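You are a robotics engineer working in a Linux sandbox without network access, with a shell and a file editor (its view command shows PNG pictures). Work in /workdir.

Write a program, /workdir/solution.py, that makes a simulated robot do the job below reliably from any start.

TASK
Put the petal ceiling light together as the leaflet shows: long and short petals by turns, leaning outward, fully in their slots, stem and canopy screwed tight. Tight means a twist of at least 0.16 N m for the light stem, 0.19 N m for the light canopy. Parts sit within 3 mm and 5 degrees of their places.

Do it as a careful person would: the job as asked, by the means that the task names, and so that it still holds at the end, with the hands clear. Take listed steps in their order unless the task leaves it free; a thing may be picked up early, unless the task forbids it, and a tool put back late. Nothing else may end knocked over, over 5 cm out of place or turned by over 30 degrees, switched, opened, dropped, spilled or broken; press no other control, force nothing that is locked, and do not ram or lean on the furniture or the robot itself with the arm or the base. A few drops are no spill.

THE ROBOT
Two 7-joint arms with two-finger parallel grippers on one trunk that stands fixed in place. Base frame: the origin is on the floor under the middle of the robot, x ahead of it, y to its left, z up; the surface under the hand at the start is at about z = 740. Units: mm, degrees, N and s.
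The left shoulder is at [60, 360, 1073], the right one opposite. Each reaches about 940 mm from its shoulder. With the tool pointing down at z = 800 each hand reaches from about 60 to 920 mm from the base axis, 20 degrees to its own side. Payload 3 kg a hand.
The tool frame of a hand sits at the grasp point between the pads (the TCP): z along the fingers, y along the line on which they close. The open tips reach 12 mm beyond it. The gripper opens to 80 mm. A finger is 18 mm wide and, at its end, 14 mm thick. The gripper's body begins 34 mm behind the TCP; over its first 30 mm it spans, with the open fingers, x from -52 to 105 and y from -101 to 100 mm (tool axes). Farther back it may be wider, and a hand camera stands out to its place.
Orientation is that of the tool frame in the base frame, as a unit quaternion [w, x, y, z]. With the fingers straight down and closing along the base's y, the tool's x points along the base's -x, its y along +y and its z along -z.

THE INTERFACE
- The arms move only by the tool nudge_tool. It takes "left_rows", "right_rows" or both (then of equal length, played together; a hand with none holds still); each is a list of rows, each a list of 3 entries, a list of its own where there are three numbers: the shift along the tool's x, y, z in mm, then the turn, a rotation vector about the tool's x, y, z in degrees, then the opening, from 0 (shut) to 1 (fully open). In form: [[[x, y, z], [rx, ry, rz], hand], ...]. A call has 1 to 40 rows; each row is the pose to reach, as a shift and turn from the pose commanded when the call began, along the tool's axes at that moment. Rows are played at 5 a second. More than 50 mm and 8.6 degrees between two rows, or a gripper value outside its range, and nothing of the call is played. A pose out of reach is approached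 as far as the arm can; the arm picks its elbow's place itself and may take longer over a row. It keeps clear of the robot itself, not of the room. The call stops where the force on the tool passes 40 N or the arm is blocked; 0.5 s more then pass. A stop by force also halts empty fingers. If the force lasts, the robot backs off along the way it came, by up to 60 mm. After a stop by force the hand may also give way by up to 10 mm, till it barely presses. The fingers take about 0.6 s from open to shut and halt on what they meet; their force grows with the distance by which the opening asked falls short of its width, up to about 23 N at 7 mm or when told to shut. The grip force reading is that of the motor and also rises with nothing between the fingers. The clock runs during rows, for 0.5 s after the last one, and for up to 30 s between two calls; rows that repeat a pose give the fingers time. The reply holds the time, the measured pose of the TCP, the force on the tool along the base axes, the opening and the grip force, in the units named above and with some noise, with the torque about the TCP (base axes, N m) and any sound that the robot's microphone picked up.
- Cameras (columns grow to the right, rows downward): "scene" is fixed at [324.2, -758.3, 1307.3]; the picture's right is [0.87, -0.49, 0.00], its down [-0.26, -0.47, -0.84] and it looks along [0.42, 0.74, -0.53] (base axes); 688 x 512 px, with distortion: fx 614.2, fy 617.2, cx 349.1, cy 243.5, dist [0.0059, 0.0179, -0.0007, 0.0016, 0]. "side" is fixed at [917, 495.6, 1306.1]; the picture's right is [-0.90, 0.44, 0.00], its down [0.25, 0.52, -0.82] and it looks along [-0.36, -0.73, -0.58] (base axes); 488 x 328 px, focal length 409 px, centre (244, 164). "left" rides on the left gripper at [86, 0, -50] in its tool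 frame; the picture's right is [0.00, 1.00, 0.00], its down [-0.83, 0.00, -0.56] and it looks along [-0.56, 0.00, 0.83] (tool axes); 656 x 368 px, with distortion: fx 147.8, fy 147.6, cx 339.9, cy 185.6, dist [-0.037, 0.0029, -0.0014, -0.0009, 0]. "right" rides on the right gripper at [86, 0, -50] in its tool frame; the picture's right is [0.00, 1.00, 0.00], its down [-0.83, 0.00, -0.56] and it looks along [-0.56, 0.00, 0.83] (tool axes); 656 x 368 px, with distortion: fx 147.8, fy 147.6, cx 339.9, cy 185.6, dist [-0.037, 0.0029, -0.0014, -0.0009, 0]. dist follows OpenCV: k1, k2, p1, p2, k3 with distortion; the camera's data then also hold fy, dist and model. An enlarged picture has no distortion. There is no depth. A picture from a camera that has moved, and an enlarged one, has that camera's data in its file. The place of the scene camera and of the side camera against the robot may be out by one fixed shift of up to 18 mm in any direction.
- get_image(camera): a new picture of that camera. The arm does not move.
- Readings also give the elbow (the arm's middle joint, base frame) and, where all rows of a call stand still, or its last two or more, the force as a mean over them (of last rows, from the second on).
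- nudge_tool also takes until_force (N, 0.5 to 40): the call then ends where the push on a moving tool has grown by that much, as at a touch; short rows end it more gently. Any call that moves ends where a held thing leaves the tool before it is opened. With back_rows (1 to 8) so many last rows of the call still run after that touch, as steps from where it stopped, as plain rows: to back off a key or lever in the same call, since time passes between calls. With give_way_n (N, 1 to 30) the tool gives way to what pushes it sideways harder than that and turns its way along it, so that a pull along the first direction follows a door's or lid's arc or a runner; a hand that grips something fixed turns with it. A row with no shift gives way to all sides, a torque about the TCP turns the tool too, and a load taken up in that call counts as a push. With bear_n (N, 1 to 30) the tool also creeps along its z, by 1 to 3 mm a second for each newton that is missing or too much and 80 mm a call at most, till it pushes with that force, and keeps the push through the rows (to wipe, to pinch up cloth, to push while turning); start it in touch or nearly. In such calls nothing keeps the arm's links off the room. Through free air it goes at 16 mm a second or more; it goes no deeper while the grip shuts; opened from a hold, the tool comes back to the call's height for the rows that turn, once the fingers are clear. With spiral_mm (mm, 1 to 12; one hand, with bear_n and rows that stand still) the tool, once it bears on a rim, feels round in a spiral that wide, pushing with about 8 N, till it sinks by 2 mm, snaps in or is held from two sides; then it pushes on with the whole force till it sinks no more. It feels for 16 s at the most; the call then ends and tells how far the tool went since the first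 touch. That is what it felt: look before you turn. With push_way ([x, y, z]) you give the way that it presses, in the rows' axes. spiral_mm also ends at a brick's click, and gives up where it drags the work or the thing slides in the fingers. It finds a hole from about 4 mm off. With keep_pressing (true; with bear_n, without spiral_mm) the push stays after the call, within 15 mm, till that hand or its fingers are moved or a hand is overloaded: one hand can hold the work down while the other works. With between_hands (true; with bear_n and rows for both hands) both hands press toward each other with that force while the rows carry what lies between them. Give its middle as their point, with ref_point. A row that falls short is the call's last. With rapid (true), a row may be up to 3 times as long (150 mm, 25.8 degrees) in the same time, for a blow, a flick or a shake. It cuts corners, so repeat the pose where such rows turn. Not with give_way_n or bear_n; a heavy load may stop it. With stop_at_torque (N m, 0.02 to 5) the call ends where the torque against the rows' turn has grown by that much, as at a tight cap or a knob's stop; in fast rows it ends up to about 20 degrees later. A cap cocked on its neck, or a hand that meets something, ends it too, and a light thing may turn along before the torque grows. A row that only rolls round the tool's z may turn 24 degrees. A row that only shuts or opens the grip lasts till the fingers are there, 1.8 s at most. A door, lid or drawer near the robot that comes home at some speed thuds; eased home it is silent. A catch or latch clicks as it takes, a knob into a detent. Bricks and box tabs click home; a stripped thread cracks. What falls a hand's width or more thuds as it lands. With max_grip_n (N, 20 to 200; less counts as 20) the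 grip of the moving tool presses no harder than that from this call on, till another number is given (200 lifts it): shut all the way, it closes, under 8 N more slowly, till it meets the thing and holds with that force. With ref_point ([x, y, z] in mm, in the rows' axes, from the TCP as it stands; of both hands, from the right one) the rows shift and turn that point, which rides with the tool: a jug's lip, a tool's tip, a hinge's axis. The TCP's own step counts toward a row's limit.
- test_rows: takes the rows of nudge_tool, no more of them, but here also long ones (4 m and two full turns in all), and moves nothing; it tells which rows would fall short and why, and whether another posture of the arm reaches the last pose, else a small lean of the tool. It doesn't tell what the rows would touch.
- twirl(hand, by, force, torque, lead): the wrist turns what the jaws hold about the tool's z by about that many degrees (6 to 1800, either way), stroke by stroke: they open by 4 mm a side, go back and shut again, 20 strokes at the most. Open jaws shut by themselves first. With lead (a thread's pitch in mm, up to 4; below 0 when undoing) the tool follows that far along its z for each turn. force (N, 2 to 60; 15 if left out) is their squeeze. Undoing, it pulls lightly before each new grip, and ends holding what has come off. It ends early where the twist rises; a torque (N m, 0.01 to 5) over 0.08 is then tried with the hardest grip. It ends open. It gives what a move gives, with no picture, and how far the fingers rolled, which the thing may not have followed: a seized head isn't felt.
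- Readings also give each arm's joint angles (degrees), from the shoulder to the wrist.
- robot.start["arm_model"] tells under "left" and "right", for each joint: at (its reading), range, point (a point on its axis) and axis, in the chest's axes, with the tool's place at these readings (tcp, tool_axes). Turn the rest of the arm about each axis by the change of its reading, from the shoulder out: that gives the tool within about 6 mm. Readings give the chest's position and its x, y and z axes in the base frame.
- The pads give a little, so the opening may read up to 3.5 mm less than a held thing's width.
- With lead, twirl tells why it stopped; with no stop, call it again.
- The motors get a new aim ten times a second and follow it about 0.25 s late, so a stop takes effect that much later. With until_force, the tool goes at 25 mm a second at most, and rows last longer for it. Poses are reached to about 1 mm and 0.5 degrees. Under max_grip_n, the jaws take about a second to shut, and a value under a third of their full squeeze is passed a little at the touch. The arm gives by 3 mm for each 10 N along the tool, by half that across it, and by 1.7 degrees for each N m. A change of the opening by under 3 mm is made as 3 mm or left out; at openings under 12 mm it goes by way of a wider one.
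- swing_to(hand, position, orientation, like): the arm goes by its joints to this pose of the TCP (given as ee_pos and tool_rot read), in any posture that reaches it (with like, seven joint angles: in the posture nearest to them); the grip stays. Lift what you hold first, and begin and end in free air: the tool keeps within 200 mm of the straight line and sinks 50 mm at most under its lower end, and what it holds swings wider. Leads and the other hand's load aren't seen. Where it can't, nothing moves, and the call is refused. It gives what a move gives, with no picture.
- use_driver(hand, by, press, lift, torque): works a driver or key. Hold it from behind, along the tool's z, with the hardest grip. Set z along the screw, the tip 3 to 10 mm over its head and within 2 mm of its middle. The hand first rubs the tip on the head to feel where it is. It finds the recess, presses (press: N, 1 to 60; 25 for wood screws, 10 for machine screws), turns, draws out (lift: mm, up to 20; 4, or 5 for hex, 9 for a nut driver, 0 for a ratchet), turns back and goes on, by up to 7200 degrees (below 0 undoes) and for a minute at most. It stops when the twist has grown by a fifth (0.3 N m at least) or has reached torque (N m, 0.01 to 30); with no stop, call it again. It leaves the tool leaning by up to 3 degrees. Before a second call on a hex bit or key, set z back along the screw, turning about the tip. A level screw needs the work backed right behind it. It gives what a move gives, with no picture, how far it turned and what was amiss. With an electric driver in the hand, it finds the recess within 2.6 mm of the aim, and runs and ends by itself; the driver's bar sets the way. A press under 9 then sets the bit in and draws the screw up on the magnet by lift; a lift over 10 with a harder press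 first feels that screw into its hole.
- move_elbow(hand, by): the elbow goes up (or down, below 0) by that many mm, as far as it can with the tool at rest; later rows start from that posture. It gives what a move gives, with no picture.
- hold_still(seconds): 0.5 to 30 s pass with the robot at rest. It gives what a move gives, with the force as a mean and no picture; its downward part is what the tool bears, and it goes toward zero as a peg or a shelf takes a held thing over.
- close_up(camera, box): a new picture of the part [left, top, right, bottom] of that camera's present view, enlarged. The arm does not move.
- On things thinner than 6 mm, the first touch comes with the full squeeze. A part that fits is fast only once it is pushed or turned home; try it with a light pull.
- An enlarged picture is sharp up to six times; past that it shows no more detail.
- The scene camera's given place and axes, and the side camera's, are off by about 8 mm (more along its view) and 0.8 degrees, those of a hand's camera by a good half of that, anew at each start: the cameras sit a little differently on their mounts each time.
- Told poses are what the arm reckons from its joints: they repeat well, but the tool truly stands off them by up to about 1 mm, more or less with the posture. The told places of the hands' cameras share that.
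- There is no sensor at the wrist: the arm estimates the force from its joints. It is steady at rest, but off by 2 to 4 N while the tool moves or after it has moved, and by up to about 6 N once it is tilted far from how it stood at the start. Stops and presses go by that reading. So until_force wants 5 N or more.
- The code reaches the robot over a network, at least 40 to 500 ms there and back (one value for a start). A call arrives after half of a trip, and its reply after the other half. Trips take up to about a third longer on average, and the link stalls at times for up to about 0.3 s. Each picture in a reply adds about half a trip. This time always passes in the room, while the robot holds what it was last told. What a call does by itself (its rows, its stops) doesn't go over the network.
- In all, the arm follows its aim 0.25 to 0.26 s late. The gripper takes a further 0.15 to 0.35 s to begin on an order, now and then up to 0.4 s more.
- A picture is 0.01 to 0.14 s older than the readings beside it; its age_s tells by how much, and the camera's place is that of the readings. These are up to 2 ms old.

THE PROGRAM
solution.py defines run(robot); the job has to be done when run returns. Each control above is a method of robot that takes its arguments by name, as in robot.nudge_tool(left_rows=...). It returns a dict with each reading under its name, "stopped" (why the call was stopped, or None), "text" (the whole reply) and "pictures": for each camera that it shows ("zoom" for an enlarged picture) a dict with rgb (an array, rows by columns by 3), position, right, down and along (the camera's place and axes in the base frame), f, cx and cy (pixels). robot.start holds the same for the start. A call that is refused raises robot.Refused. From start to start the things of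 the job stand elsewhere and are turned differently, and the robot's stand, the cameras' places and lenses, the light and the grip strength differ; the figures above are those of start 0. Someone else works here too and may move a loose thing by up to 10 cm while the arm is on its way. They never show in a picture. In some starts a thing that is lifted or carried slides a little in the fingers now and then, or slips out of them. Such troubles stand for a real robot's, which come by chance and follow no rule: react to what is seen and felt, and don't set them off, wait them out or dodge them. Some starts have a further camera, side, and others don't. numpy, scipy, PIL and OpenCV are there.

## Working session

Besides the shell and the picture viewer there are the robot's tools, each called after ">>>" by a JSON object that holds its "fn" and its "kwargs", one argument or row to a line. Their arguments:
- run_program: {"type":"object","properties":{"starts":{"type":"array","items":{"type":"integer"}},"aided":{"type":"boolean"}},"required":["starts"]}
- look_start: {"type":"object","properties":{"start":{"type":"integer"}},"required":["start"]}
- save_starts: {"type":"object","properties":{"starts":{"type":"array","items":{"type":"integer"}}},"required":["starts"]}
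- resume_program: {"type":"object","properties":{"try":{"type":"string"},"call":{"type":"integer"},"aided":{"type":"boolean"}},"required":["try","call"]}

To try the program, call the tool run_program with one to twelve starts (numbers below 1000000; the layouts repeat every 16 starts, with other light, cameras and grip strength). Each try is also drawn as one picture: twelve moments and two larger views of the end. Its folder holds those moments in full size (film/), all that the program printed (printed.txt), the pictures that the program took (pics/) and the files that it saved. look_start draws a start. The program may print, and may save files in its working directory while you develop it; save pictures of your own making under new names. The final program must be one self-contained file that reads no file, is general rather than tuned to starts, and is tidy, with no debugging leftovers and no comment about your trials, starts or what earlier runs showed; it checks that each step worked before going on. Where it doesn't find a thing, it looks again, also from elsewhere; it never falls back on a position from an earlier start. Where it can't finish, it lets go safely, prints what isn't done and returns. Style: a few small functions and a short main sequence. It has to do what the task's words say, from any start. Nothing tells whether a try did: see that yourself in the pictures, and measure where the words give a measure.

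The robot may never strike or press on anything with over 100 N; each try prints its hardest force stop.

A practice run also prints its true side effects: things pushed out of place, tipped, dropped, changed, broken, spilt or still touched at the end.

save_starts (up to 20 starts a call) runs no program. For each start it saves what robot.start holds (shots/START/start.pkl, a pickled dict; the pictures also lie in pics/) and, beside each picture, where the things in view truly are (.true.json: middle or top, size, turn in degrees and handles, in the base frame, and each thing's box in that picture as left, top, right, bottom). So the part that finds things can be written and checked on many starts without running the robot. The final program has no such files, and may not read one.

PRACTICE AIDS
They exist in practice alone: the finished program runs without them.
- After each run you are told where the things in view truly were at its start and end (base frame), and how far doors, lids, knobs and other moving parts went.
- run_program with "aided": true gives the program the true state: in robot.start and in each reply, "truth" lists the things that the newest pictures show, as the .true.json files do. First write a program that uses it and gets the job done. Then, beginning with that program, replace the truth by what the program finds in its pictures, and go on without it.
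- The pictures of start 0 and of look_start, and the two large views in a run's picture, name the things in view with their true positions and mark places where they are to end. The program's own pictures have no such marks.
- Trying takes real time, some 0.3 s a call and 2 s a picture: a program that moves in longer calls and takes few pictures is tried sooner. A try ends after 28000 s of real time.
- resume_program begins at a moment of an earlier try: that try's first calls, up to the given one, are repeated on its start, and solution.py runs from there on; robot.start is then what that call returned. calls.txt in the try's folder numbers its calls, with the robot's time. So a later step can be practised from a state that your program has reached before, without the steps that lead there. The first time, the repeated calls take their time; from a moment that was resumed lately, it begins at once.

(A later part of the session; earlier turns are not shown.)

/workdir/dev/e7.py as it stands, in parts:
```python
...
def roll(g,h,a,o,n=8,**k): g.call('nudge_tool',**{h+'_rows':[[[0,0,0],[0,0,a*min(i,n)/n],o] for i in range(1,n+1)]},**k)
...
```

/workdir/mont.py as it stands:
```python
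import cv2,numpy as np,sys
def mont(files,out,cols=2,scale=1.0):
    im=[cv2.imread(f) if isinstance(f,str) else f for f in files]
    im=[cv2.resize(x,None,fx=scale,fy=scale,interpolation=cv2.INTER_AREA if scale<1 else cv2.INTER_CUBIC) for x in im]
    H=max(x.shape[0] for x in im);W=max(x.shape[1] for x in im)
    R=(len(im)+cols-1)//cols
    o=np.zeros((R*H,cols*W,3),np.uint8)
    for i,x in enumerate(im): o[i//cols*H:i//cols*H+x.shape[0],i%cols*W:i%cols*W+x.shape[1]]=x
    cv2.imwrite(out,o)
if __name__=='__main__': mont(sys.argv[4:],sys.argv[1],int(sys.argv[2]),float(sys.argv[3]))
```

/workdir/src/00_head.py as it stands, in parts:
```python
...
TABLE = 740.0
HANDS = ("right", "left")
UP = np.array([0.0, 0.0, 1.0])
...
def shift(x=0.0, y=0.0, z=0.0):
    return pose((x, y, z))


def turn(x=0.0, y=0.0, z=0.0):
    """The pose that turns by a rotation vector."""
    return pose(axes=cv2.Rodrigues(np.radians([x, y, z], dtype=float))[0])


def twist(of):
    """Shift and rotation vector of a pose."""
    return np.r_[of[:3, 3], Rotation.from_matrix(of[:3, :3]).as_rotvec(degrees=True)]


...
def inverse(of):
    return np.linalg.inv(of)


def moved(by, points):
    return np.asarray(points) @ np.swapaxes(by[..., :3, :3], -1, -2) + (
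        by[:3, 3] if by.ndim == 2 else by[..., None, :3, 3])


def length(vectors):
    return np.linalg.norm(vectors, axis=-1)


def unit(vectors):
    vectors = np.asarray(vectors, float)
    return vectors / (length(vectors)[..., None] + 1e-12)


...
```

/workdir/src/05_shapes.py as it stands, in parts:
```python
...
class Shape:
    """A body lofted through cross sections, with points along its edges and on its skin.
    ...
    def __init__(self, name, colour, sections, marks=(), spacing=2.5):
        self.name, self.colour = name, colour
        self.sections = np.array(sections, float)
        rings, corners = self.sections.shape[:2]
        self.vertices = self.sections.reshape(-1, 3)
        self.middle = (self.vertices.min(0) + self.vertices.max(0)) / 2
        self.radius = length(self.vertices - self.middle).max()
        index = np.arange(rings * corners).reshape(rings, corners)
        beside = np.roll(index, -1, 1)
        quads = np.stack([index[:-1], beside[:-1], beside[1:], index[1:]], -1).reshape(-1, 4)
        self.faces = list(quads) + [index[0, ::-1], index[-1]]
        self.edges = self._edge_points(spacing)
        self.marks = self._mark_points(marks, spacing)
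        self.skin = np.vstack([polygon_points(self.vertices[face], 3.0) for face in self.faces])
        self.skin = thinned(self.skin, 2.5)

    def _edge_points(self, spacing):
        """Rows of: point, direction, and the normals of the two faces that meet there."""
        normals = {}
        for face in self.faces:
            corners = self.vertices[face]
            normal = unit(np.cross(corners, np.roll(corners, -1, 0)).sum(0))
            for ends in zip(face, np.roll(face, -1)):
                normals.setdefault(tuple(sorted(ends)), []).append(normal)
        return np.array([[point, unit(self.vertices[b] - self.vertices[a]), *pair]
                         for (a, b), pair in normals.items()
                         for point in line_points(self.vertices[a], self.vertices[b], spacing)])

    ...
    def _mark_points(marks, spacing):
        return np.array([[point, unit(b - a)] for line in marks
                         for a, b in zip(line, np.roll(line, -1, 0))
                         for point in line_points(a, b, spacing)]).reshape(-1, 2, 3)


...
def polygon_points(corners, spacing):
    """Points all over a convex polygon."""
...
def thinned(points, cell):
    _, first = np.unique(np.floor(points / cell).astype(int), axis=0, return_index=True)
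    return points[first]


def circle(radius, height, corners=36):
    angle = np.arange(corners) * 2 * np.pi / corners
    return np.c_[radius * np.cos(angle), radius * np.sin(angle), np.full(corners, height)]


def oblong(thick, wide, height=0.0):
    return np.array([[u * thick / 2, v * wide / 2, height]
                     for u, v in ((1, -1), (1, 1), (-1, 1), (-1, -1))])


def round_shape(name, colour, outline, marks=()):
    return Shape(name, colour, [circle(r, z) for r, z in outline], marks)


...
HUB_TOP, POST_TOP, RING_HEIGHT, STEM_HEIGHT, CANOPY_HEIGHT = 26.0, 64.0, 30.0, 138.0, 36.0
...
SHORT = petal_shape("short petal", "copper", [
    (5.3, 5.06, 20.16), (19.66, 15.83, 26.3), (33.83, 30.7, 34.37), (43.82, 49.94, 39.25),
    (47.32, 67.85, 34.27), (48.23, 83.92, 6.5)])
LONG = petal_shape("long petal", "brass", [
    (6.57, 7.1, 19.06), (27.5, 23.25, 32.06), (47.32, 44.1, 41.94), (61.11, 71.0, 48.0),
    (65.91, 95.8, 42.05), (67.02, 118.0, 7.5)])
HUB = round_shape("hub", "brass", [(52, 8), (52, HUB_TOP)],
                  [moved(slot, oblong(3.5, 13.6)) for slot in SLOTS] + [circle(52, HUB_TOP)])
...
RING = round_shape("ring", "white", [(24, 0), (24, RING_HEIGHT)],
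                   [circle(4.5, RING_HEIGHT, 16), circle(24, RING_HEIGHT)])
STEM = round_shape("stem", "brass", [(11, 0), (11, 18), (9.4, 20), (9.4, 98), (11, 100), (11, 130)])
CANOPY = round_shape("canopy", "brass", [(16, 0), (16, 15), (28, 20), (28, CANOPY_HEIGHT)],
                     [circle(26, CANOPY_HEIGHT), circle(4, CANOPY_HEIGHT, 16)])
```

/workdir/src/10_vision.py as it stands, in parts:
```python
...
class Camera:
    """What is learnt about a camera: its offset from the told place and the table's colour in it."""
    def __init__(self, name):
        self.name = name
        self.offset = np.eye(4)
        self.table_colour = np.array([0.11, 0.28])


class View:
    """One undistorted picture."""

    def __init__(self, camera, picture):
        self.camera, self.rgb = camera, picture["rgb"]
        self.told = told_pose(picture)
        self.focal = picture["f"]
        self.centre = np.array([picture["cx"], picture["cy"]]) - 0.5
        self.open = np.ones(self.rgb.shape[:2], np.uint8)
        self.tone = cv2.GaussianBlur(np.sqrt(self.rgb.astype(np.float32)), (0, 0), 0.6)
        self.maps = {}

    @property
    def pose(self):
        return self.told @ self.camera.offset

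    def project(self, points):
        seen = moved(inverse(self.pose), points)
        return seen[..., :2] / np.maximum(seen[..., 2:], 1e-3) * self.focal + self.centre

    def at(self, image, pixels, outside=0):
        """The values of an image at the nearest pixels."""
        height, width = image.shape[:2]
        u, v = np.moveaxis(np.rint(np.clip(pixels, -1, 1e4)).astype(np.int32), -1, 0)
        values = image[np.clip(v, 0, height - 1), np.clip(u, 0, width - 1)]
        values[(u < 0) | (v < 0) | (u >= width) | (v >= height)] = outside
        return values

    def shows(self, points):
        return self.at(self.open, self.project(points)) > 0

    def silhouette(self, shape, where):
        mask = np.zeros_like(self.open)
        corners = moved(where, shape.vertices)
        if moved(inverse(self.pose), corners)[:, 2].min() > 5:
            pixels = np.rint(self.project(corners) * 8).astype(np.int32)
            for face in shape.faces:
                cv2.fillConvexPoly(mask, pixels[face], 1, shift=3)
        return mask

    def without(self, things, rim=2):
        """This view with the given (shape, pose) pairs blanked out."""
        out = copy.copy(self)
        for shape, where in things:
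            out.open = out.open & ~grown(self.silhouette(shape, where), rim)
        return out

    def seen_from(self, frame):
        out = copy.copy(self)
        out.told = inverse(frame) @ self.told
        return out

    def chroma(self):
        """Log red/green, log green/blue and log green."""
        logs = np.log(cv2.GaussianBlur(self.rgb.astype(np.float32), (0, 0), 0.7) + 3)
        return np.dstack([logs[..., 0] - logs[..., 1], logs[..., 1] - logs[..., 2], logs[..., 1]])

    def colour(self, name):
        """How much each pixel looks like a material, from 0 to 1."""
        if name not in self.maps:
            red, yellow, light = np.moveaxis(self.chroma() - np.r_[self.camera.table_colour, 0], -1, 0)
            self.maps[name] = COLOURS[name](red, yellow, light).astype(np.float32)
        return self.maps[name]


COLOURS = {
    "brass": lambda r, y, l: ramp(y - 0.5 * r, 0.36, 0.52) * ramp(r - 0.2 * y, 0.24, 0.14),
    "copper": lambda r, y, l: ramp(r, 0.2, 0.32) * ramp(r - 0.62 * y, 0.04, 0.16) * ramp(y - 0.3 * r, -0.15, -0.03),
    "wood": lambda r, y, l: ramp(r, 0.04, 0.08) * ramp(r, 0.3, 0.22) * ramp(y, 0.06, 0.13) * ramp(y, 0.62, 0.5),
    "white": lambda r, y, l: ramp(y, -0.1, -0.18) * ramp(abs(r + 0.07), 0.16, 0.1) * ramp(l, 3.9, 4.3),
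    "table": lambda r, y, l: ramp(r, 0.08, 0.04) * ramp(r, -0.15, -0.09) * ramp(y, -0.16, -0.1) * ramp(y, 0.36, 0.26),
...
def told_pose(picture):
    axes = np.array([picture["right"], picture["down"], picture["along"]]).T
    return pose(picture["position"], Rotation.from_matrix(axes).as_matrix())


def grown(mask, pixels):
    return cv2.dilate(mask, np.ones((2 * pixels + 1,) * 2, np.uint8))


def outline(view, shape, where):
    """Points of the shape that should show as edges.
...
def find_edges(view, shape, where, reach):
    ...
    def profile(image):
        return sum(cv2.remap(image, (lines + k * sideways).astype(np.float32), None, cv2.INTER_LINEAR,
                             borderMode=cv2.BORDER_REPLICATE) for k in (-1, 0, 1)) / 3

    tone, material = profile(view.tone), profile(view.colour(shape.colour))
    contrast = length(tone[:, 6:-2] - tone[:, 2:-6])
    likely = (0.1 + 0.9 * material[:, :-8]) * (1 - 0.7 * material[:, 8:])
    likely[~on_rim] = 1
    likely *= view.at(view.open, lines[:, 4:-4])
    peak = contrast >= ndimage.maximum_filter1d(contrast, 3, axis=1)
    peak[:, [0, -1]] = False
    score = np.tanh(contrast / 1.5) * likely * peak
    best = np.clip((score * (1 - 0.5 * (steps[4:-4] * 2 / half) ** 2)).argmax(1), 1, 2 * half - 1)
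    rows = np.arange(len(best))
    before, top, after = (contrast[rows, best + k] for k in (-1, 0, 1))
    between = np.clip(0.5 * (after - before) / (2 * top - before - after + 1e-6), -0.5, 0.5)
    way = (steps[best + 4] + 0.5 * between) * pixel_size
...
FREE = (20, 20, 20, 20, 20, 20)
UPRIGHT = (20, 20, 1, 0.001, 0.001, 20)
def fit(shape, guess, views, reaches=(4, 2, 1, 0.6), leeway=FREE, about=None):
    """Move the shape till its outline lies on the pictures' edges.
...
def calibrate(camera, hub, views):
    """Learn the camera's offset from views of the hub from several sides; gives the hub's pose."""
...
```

View /workdir/v/m.png

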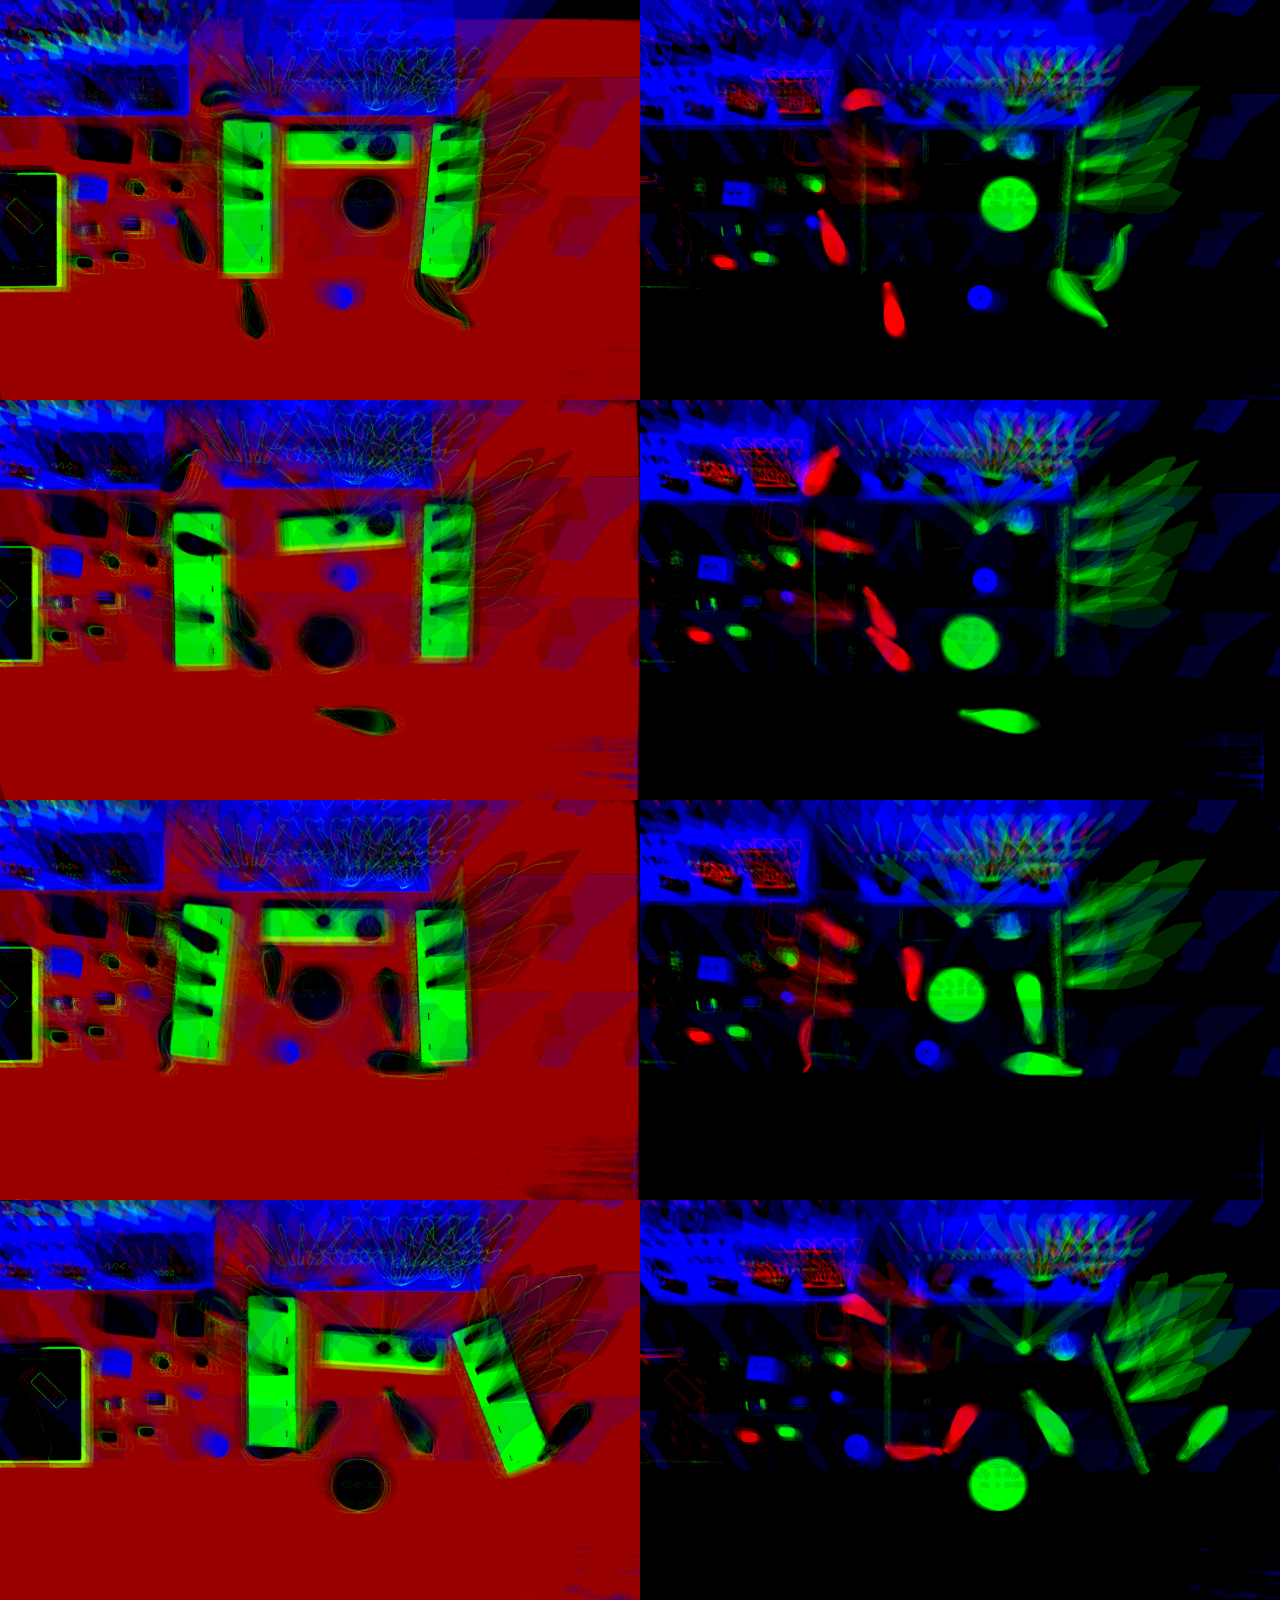

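```bash
cd /workdir; python3 - <<'E'
s=open('src/10_vision.py').read()
a=s.index('class View:'); b=s.index('    def chroma(self):')
s=s[:a]+'''class View:
    """One undistorted picture. `nearness` is one over the depth of known things in it."""

    def __init__(self, camera, picture):
        self.camera, self.rgb = camera, picture["rgb"]
        self.told = told_pose(picture)
        self.focal = picture["f"]
        self.centre = np.array([picture["cx"], picture["cy"]]) - 0.5
        self.nearness = np.zeros(self.rgb.shape[:2], np.float32)
        self.tone = cv2.GaussianBlur(np.sqrt(self.rgb.astype(np.float32)), (0, 0), 0.6)
        self.maps = {}

    @property
    def pose(self):
        return self.told @ self.camera.offset

    def depth(self, points):
        return (points - self.pose[:3, 3]) @ self.pose[:3, 2]

    def project(self, points):
        seen = moved(inverse(self.pose), points)
        return seen[..., :2] / np.maximum(seen[..., 2:], 1e-3) * self.focal + self.centre

    def at(self, image, pixels, outside=0):
        """The values of an image at the nearest pixels."""
        height, width = image.shape[:2]
        u, v = np.moveaxis(np.rint(np.clip(pixels, -1, 1e4)).astype(np.int32), -1, 0)
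        values = image[np.clip(v, 0, height - 1), np.clip(u, 0, width - 1)]
        values[(u < 0) | (v < 0) | (u >= width) | (v >= height)] = outside
        return values

    def open_at(self, pixels, depth):
        return (self.at(self.nearness, pixels, 1) * np.maximum(depth - 2, 1) < 1) & (depth > 10)

    def shows(self, points):
        return self.open_at(self.project(points), self.depth(points))

    def silhouette(self, shape, where):
        mask = np.zeros(self.nearness.shape, np.uint8)
        corners = moved(where, shape.vertices)
        if self.depth(corners).min() > 5:
            pixels = np.rint(self.project(corners) * 8).astype(np.int32)
            for face in shape.faces:
                cv2.fillConvexPoly(mask, pixels[face], 1, shift=3)
        return mask

    def among(self, solids):
        """This view, with (shape, pose) pairs that hide what lies behind them."""
        nearness, size = np.zeros_like(self.nearness), self.nearness.shape[::-1]
        for shape, where in solids:
            local = inverse(self.pose) @ where
            corners, pixels = moved(local, shape.vertices), self.project(moved(where, shape.vertices))
            for face, normal in zip(shape.faces, shape.normals @ local[:3, :3].T):
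                distance = normal @ corners[face[0]]
                if distance > -0.5 or corners[face, 2].min() < 5:
                    continue
                low = np.maximum(pixels[face].min(0), 0).astype(int)
                high = np.minimum(pixels[face].max(0) + 2, size).astype(int)
                if (high > low).all():
                    u, v = ((np.arange(*span) - c) / self.focal for *span, c in zip(low, high, self.centre))
                    mask = np.zeros((len(v), len(u)), np.uint8)
                    cv2.fillConvexPoly(mask, np.rint(pixels[face] - low).astype(np.int32), 1)
                    plane = (normal[0] * u + normal[1] * v[:, None] + normal[2]) / distance
                    patch = nearness[low[1]:high[1], low[0]:high[0]]
                    np.maximum(patch, np.minimum(plane, 1 / corners[face, 2].min()) * mask, out=patch)
        out = copy.copy(self)
        out.nearness = np.maximum(self.nearness, grown(nearness, 2))
        return out

    def seen_from(self, frame):
        out = copy.copy(self)
        out.told = inverse(frame) @ self.told
        return out

'''+s[b:]
s=s.replace("likely *= view.at(view.open, lines[:, 4:-4])","likely *= view.open_at(lines[:, 4:-4], view.depth(points)[:, None] - 3)")
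s=s.replace('''        self.table_colour = np.array([0.11, 0.28])
''','''        self.table_colour = np.array([0.11, 0.28])

    def learn_table_colour(self, views):
        """Take the commonest colour in pictures of the table."""
        colours = np.vstack([view.chroma()[::4, ::4, :2].reshape(-1, 2) for view in views])
        self.table_colour = np.median(colours, 0)
        for width in (0.2, 0.1, 0.05, 0.05, 0.05):
            self.table_colour = colours[length(colours - self.table_colour) < width].mean(0)
        for view in views:
            view.maps.clear()
''')
s=s.replace('''    "white": lambda''','''    "canopy": lambda *pixel: np.maximum(COLOURS["brass"](*pixel), COLOURS["white"](*pixel)),
    "white": lambda''')
open('src/10_vision.py','w').write(s)
s=open('src/05_shapes.py').read()
s=s.replace('''        self.edges = self._edge_points(spacing)
        self.marks = self._mark_points(marks, spacing)
        self.skin = np.vstack([polygon_points(self.vertices[face], 3.0) for face in self.faces])
        self.skin = thinned(self.skin, 2.5)
''','''        self.normals = np.array([unit(np.cross(corners, np.roll(corners, -1, 0)).sum(0))
                                 for corners in (self.vertices[face] for face in self.faces)])
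        self.edges = self._edge_points(spacing)
        self.marks = self._mark_points(marks, spacing)
        skin = np.vstack([polygon_points(self.vertices[face], spacing) for face in self.faces])
        self.skin = thinned(skin, spacing)
''')
s=s.replace('''        for face in self.faces:
            corners = self.vertices[face]
            normal = unit(np.cross(corners, np.roll(corners, -1, 0)).sum(0))
            for ends''','''        for face, normal in zip(self.faces, self.normals):
            for ends''')
s=s.replace('''def round_shape(''','''def block_shape(name, colour, size, spacing=4.0):
    return Shape(name, colour, [oblong(*size[:2]), oblong(*size)], spacing=spacing)


def round_shape(''')
s=s.replace('[(11, 0), (11, 18), (9.4, 20), (9.4, 98), (11, 100), (11, 130)])','[(11, 0), (11, 18), (9.4, 20), (9.4, 98), (11, 100), (11, 130),\n                                     (3.7, 130.1), (3.7, STEM_HEIGHT)])')
s=s.replace('CANOPY = round_shape("canopy", "brass"','CANOPY = round_shape("canopy", "canopy"')
s=s.rstrip()+'''
RACK = block_shape("rack", "wood", (300, 91, 22))
BOARD = block_shape("board", "wood", (240, 64, 8))
LEAFLET = Shape("leaflet", "white", [oblong(4, 410) + (2, 0, 0), oblong(4, 410, 257) + (156.5, 0, 0)], spacing=6)
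FOOT = Shape("leaflet's foot", "white", [oblong(160, 410, z) + (82, 0, 0) for z in (0, 4)], spacing=6)


'''
open('src/05_shapes.py','w').write(s)
E
cat > src/15_search.py <<'E'
# ---------------------------------------------------------------- searching the table

class Votes:
    """For each cell of a box over the table, the share of the views that show a colour there."""

    def __init__(self, views, images, low, high, cell=4.0):
        self.low, self.cell = np.array(low, float), cell
        size = np.ceil((np.array(high) - low) / cell).astype(int) + 1
        total, self.count = np.zeros((2, size[2], size[0], size[1]), np.float32)
        rows, columns = np.ogrid[:size[0], :size[1]]
        for view, image in zip(views, images):
            lens = pose(axes=[[view.focal, 0, view.centre[0]], [0, view.focal, view.centre[1]], [0, 0, 1]])
            layers = np.dstack([image, 1 - view.nearness]).astype(np.float32)
            for level in range(size[2]):
                plane = [[0, cell, low[0]], [cell, 0, low[1]], [0, 0, low[2] + level * cell], [0, 0, 1]]
                warp = (lens @ inverse(view.pose))[:3] @ plane
                seen = cv2.warpPerspective(layers, warp, (size[1], size[0]), flags=cv2.WARP_INVERSE_MAP)
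                depth = (warp[2, 0] * columns + warp[2, 2]).astype(np.float32) + np.float32(warp[2, 1] * rows)
                shown = ((1 - seen[..., 1]) * (depth - cell) < 1) & (depth > 20)
                total[level] += seen[..., 0] * shown
                self.count[level] += shown
        self.count = np.moveaxis(self.count, 0, 2)
        self.share = np.ascontiguousarray((np.moveaxis(total, 0, 2) + 0.15) / (self.count + 0.4))
        self.share[[0, -1]] = self.share[:, [0, -1]] = self.share[..., -1] = 0

    def places(self, cells):
        return np.argwhere(cells) * self.cell + self.low

    def mean_at(self, poses, points, share):
        """The mean share at the points of a body, for many poses of it."""
        cells = (moved(poses.astype(np.float32), np.float32(points)) - np.float32(self.low)) / self.cell + 0.5
        index = np.ravel_multi_index(np.moveaxis(cells.astype(np.int32), -1, 0), share.shape, mode="clip")
        return (share.ravel()[index] * (cells[..., 2] > -1)).mean(-1)


def spread_out(points, count):
    """So many of the points, as far from each other as may be."""
    chosen, distance = [], length(points - points.mean(0))
    for _ in range(count):
        chosen.append(points[distance.argmax()])
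        distance = np.minimum(distance if len(chosen) > 1 else np.inf, length(points - chosen[-1]))
    return np.array(chosen)


def many_poses(places, rotations):
    out = np.tile(np.eye(4), (len(places), 1, 1))
    out[:, :3, 3], out[:, :3, :3] = places, rotations.as_matrix()
    return out


def likely_poses(shape, votes, upright):
    """Poses at which the shape fills cells of its colour and ends where they end, best first."""
    low = shape.skin[:, 2] < votes.share.shape[2] * votes.cell - 10
    inside = spread_out(shape.skin[low], 70)
    points, _, one, other = np.swapaxes(shape.edges, 0, 1)
    sharp = ((one * other).sum(1) < 0.7) & (points[:, 2] <= shape.skin[low, 2].max())
    around = spread_out((points + 8 * unit(one + other))[sharp], 50)
    seeds = thinned(votes.places(votes.share > 0.65), 12 if upright else 14)
    if upright:
        seeds = thinned(seeds * [1, 1, 0], 12)[:, :2]
        seeds, stances = np.c_[seeds, np.full(len(seeds), TABLE)], np.array(upright)
        spread = np.array([8, 8, 1, 0, 0, 4.0 * (len(stances) > 3)])
    else:
        anchor = shape.skin[length(shape.skin - shape.skin.mean(0)).argmin()]
        stances = many_poses(np.zeros((1200, 3)), Rotation.random(1200, random_state=0)) @ shift(*-anchor)
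        spread = np.array([6, 6, 6, 12, 12, 12])
    if len(seeds) == 0:
        return []
    blurred = ndimage.gaussian_filter(ndimage.maximum_filter(votes.share, 3), 1)
    seeds = seeds[np.random.default_rng(0).permutation(len(seeds))[:1500]]
    scores = np.array([votes.mean_at(shift(*seed) @ stances, inside[:20], blurred) for seed in seeds])
    best = np.argsort(-scores, axis=1)[:, :2]
    poses = np.array([shift(*seed) @ stances[k] for seed, pair in zip(seeds, best) for k in pair])
    random, centre = np.random.default_rng(0), shift(*inside.mean(0))
    for size in np.geomspace(1, 0.15, 12):
        steps = random.normal(size=(20, 6)) * spread * size * (np.arange(20) > 0)[:, None]
        steps = many_poses(steps[:, :3], Rotation.from_rotvec(steps[:, 3:], degrees=True))
        trials = poses[:, None] @ (centre @ steps @ inverse(centre))
        scores = votes.mean_at(trials, inside, votes.share) - 0.6 * votes.mean_at(trials, around, votes.share)
        order = np.argsort(-scores.max(1))[:max(300, int(0.8 * len(poses)))]
        poses, scores = trials[order, scores.argmax(1)[order]], scores.max(1)[order]
    return list(poses[scores > 0.25])


def apart(shape, one, other):
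    """How far two poses of a shape differ, on average over its skin."""
    points = shape.skin[::max(1, len(shape.skin) // 100)]
    return cKDTree(moved(one, shape.skin)).query(moved(other, points))[0].mean()


def best_views(views, shape, where, count):
    points = moved(where, shape.skin[::10])
    worth = [view.shows(points).mean() * view.focal / length(points - view.pose[:3, 3]).mean() for view in views]
    return [views[k] for k in np.argsort(worth)[::-1][:count]]


def search(shape, views, count, region, known=(), upright=None):
    """Up to `count` poses of a shape in a region of the table, each with its support."""
    votes = Votes(views, [view.colour(shape.colour) for view in views], *region)
    poses, found, leeway = likely_poses(shape, votes, upright), [], UPRIGHT if upright else FREE
    taken = [cKDTree(moved(where, other.skin)) for other, where in known]

    def free(where):
        points = moved(where, shape.skin[::max(1, len(shape.skin) // 60)])
        return all(np.mean(tree.query(points, distance_upper_bound=6)[0] < 6) < 0.45 for tree in taken)

    for _ in range(count + 4):
        poses = list(filter(free, poses))
        if not poses or sum(support > 0.55 for _, support in found) >= count:
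            break
        middles = moved(np.array(poses), shape.middle[None])[:, 0]
        rivals = []
        for where, distance in zip(poses, length(middles - middles[0])):
            if distance < 0.6 * shape.radius and len(rivals) < 4 and all(apart(shape, where, r) > 2.5 for r in rivals):
                rivals.append(where)
        seeing = best_views(views, shape, poses[0], 6)
        found.append(max((fit(shape, where, seeing, (8, 6, 4, 3, 2, 1.5), leeway) for where in rivals),
                         key=lambda result: result[1]))
        taken.append(cKDTree(moved(found[-1][0] if found[-1][1] > 0.4 else poses[0], shape.skin)))
        poses = poses[1:]
    return sorted(found, key=lambda result: -result[1])[:count]


E
cat > dev/d.py <<'E'
import sys,glob,pickle,time; sys.path.insert(0,'/workdir')
for _f in sorted(glob.glob('/workdir/src/*.py')): exec(compile(open(_f).read(),_f,'exec'))
from mont import mont
np.set_printoptions(precision=2,suppress=True,linewidth=160)
def show(view,things,sc=1,crop=None):
    im=cv2.resize(view.rgb[...,::-1],None,fx=sc,fy=sc,interpolation=cv2.INTER_CUBIC)
    for s,w in things:
        for u in view.project(outline(view,s,w)[0]): cv2.circle(im,tuple(((u+.5)*sc*16-8).astype(int)),8 if sc<2 else 12,(255,255,0),-1,cv2.LINE_AA,4)
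    return im
def load(s):
    L=pickle.load(open(f'/workdir/data/s{s}.pkl','rb')); tr=L[-1]; cams={h:Camera(h) for h in HANDS}
    t=[t for t in tr if 'hub' in t['name']][0]
    for h in HANDS:
        cams[h].learn_table_colour([View(cams[h],p) for p in L[:-1] if p['cam']==h and p['tag']=='survey'])
        H=calibrate(cams[h],shift(*t['centre'][:2],740)@turn(z=t['yaw']),[View(cams[h],p) for p in L[:-1] if p['cam']==h and p['tag']=='hub'])
    return [View(cams[p['cam']],p) for p in L[:-1] if p['tag']=='survey'],tr,H
E
cat > dev/t6.py <<'E'
exec(open('/workdir/dev/d.py').read())
def reg(z): return (290,-660,742),(1020,600,z)
for s in map(int,sys.argv[1:]):
    V,tr,H=load(s); t0=time.time(); known=[]; print('==',s-16)
    def go(shape,n,z,upright=None,key=None):
        global V
        t=time.time(); R=search(shape,V,n,reg(z),known,upright); out=[]
        for P,sup in R:
            c=moved(P,shape.middle); T=[np.array(x['centre']) for x in tr if key and all(k in x['name'] for k in key.split())]
            e=min(length(c-x) for x in T) if T else -1
            out.append(f'{c.round().astype(int)} s{sup:.2f} e{e:.0f}'+(' !!!' if e>3.5 or sup<.55 else '')+(f' y{twist(P)[5]:.1f}' if shape is LEAFLET else '')); known.append((shape,P))
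        print(shape.name,f'{time.time()-t:.0f}s',len(R),*out); V=[v.among([(shape,P) for P,_ in R]) for v in V]
    yaws=[turn(z=a) for a in range(0,180,6)]
    go(HUB,1,780,[turn(z=a) for a in range(0,36,6)],'x'); go(RACK,2,775,yaws,'block'); go(BOARD,1,760,yaws); go(LEAFLET,2,800,[shift(-15)])
    up=[shift(z=z) for z in(0,8,22)]
    go(CANOPY,1,810,up,'canopy'); go(RING,1,810,up,'ring'); go(STEM,1,900,up,'stem'); go(SHORT,5,865,None,'short'); go(LONG,5,895,None,'long')
    pickle.dump([(sh.name,P) for sh,P in known],open(f'data/k{s}.pkl','wb'))
    mont([show(V[i].__class__(V[i].camera,dict(rgb=V[i].rgb,position=V[i].told[:3,3],right=V[i].told[:3,0],down=V[i].told[:3,1],along=V[i].told[:3,2],f=V[i].focal,cx=V[i].centre[0]+.5,cy=V[i].centre[1]+.5)),known)[::-1,::-1] for i in(12,3,13,4)],f'v/k{s}.png',2)
E
python3 dev/t6.py 21
```

```text
== 5
hub 2s 1 [ 669 -120  756] s0.79 e477 !!!
rack 2s 2 [686 124 750] s0.71 e2 [ 677 -282  752] s0.61 e1
board 1s 1 [792 -80 743] s0.60 e-1
leaflet 4s 2 [1030  410  868] s0.27 e-1 !!! y1.1 [1019 -132  868] s0.19 e-1 !!! y0.9
canopy 4s 1 [485 -62 748] s0.34 e307 !!!
ring 3s 1 [924 513 756] s0.35 e723 !!!
stem 3s 1 [792 -80 816] s0.63 e2
short petal 5s 5 [459 115 745] s0.96 e2 [459 115 745] s0.95 e1 [606 239 745] s0.80 e1 [606 239 745] s0.80 e1 [459 115 745] s0.75 e2
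long petal 7s 5 [ 677 -289  812] s0.89 e1 [ 677 -289  812] s0.89 e1 [ 481 -264  751] s0.87 e2 [ 481 -264  751] s0.83 e2 [ 564 -327  752] s0.66 e1
```

View /workdir/v/k21.png

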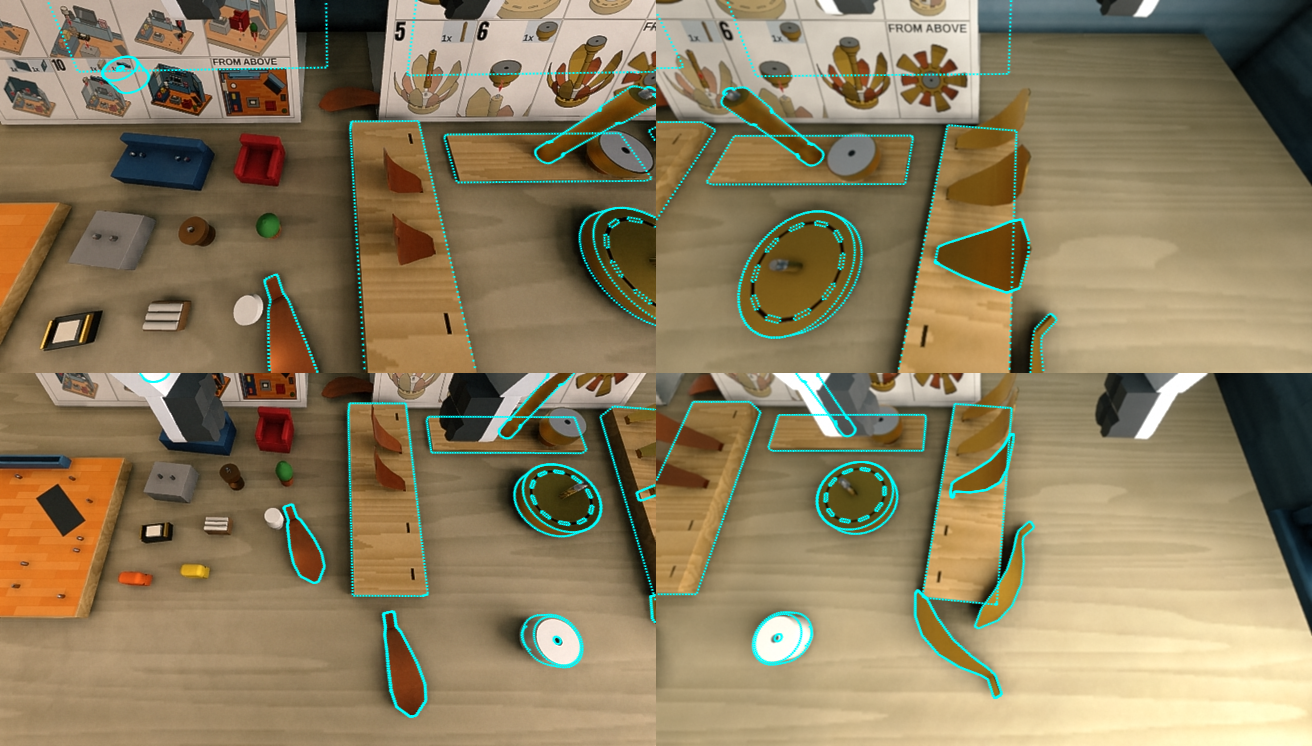

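```bash
cd /workdir; python3 - <<'E'
s=open('src/15_search.py').read()
a=s.index('def likely_poses'); b=s.index('def apart(')
s=s[:a]+'''def probes(shape, height):
    """Points on the shape and points just off its sharp edges, up to a height."""
    points, _, one, other = np.swapaxes(shape.edges, 0, 1)
    around = (points + 8 * unit(one + other))[((one * other).sum(1) < 0.7) & (points[:, 2] < height)]
    around[:, 2] = np.maximum(around[:, 2], shape.skin[:, 2].min())
    return spread_out(shape.skin[shape.skin[:, 2] < height], 70), spread_out(around, 50)


def local_best(poses, scores, centre, count):
    """Which poses are among the `count` best in their neighbourhood, best first."""
    order = np.argsort(-scores)
    cells = np.floor(moved(poses[order], centre[None])[:, 0, :2] / 40) @ (1, 1000)
    rank = np.tril(cells[:, None] == cells, -1).sum(1)
    return order[(rank < count) & (scores[order] > 0.1)]


def likely_poses(shape, votes, stances):
    """Poses at which the shape fills cells of its colour and ends where they end, best first.

    `stances` are the ways it may stand on the table; with none it may lie any way.
    """
    inside, around = probes(shape, (votes.share.shape[2] - 3) * votes.cell if stances else np.inf)
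    seeds, centre = thinned(votes.places(votes.share > 0.65), 14), inside.mean(0)
    if stances:
        seeds, stances = thinned(seeds * (1, 1, 0), 14) + TABLE * UP, np.array(stances)
        spread = np.array([8, 8, 1, 0, 0, 4 * (len(stances) > 3)])
    else:
        anchor = shape.skin[length(shape.skin - centre).argmin()]
        stances = many_poses(np.zeros((1200, 3)), Rotation.random(1200, random_state=0)) @ shift(*-anchor)
        spread = np.array([6, 6, 6, 12, 12, 12])
    if len(seeds) == 0:
        return []
    random = np.random.default_rng(0)
    seeds, blurred = random.permutation(seeds)[:2000], ndimage.gaussian_filter(ndimage.maximum_filter(votes.share, 3), 1)
    scores = np.array([votes.mean_at(shift(*seed) @ stances, inside[:20], blurred) for seed in seeds])
    poses = np.array([shift(*seed) @ stances[k] for seed, row in zip(seeds, scores) for k in np.argsort(-row)[:2]])
    for size in np.geomspace(1, 0.15, 12):
        steps = random.normal(size=(20, 6)) * spread * size * (np.arange(20) > 0)[:, None]
        steps = many_poses(steps[:, :3], Rotation.from_rotvec(steps[:, 3:], degrees=True))
        trials = poses[:, None] @ (shift(*centre) @ steps @ shift(*-centre))
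        scores = votes.mean_at(trials, inside, votes.share) - 0.6 * votes.mean_at(trials, around, votes.share)
        poses = trials[np.arange(len(trials)), scores.argmax(1)]
        poses = poses[local_best(poses, scores.max(1), centre, 8 + 30 * size ** 2)]
    return list(poses)


'''+s[b:]
a=s.index('def search(')
s=s[:a]+'''def search(shape, views, count, region, known=(), stances=None):
    """Up to `count` poses of a shape in a region of the table, each with its support."""
    votes = Votes(views, [view.colour(shape.colour) for view in views], *region)
    poses, found = likely_poses(shape, votes, stances), []
    taken = [cKDTree(moved(where, other.skin)) for other, where in known]
    sample = spread_out(shape.skin, 40)

    def free(where, reach=9, share=0.6):
        points = moved(where, sample)
        return all(np.mean(tree.query(points, distance_upper_bound=reach)[0] < reach) < share for tree in taken)

    for _ in range(2 * count + 5):
        poses = list(filter(free, poses))
        if not poses or sum(support > 0.6 for _, support in found) >= count:
            break
        rivals = []
        for where in poses:
            near = length(moved(where, shape.middle) - moved(poses[0], shape.middle)) < 0.6 * shape.radius
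            if near and len(rivals) < 4 and all(apart(shape, where, rival) > 2.5 for rival in rivals):
                rivals.append(where)
        seeing = best_views(views, shape, poses[0], 6)
        fits = [fit(shape, where, seeing, (8, 6, 4, 3, 2, 1.5), UPRIGHT if stances else FREE) for where in rivals]
        fits = [result for result in fits if free(result[0], 4) and result[1] > 0.2]
        taken.append(cKDTree(moved(poses[0], shape.skin)))
        if fits:
            found.append(max(fits, key=lambda result: result[1]))
            taken[-1] = cKDTree(moved(found[-1][0], shape.skin))
        poses = poses[1:]
    return sorted(found, key=lambda result: -result[1])[:count]


'''
open('src/15_search.py','w').write(s)
s=open('src/05_shapes.py').read()
s=s.rstrip()+'''

# Parts of a hand in its tool frame, as ranges of x, y and z; a finger's y counts from its pad.
FINGER = [((-9, 9), (0, 14.5), (-8, 12)), ((-10.5, 10.5), (0, 21), (-20, -8)), ((-10.5, 10.5), (0, 26), (-34, -20))]
PALM = [((-20, 20), (-102, 102), (-60, -34)), ((-28, 28), (-102, 102), (-130, -60)),
        ((-52, -20), (-16, 16), (-80, -40)), ((20, 106), (-13, 13), (-90, -43)), ((-48, 48), (-48, 48), (-290, -90))]


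def box_shape(ranges):
    (left, right), (near, far), heights = ranges
    middle = ((left + right) / 2, (near + far) / 2, 0)
    return Shape("hand", None, [oblong(right - left, far - near, z) + middle for z in heights], spacing=5)


FINGER_SHAPES, PALM_SHAPES = list(map(box_shape, FINGER)), list(map(box_shape, PALM))


def hand_solids(tool, gap):
    fingers = [(shape, tool @ turn(z=side) @ shift(y=gap / 2)) for shape in FINGER_SHAPES for side in (0, 180)]
    return fingers + [(shape, tool) for shape in PALM_SHAPES]


'''
open('src/05_shapes.py','w').write(s)
s=open('dev/d.py').read()
s=s.replace("return [View(cams[p['cam']],p) for p","return [View(cams[p['cam']],p).among(hand_solids(p['tools'][p['cam']],p['gaps'][p['cam']])[:7]) for p")
open('dev/d.py','w').write(s)
s=open('dev/t6.py').read()
s=s.replace("go(LEAFLET,2,800,[shift(-15)])","go(LEAFLET,2,765,[shift(-15)])").replace(",'x');",");")
s=s.replace("    mont([show(V[i].__class__","    V=V0; mont([show(V[i],known)[::-1,::-1] for i in(12,3,13,4)],f'v/k{s}.png',2)\n#").replace("t0=time.time();","V0=V;")
open('dev/t6.py','w').write(s)
E
python3 dev/t6.py 21
```

```text
== 5
hub 2s 1 [ 669 -120  756] s0.79 e-1
rack 7s 2 [686 124 751] s0.75 e1 [ 678 -282  752] s0.53 e1 !!!
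board 1s 1 [792 -80 743] s0.62 e-1
leaflet 5s 2 [924 -75 874] s0.71 e-1 y0.1 [924 399 871] s0.56 e-1 y0.2
canopy 3s 1 [ 781 -146  766] s0.70 e1
ring 2s 1 [484 -61 755] s0.82 e1
stem 5s 1 [791 -80 816] s0.63 e2
short petal 10s 5 [883 159 746] s0.99 e2 [459 115 745] s0.96 e2 [607 239 744] s0.95 e2 [748 122 796] s0.81 e1 [880 170 761] s0.58 e17 !!!
long petal 11s 5 [ 677 -289  812] s0.91 e1 [ 739 -295  812] s0.85 e1 [ 481 -264  751] s0.83 e2 [ 801 -301  812] s0.72 e2 [ 564 -327  752] s0.71 e2
```

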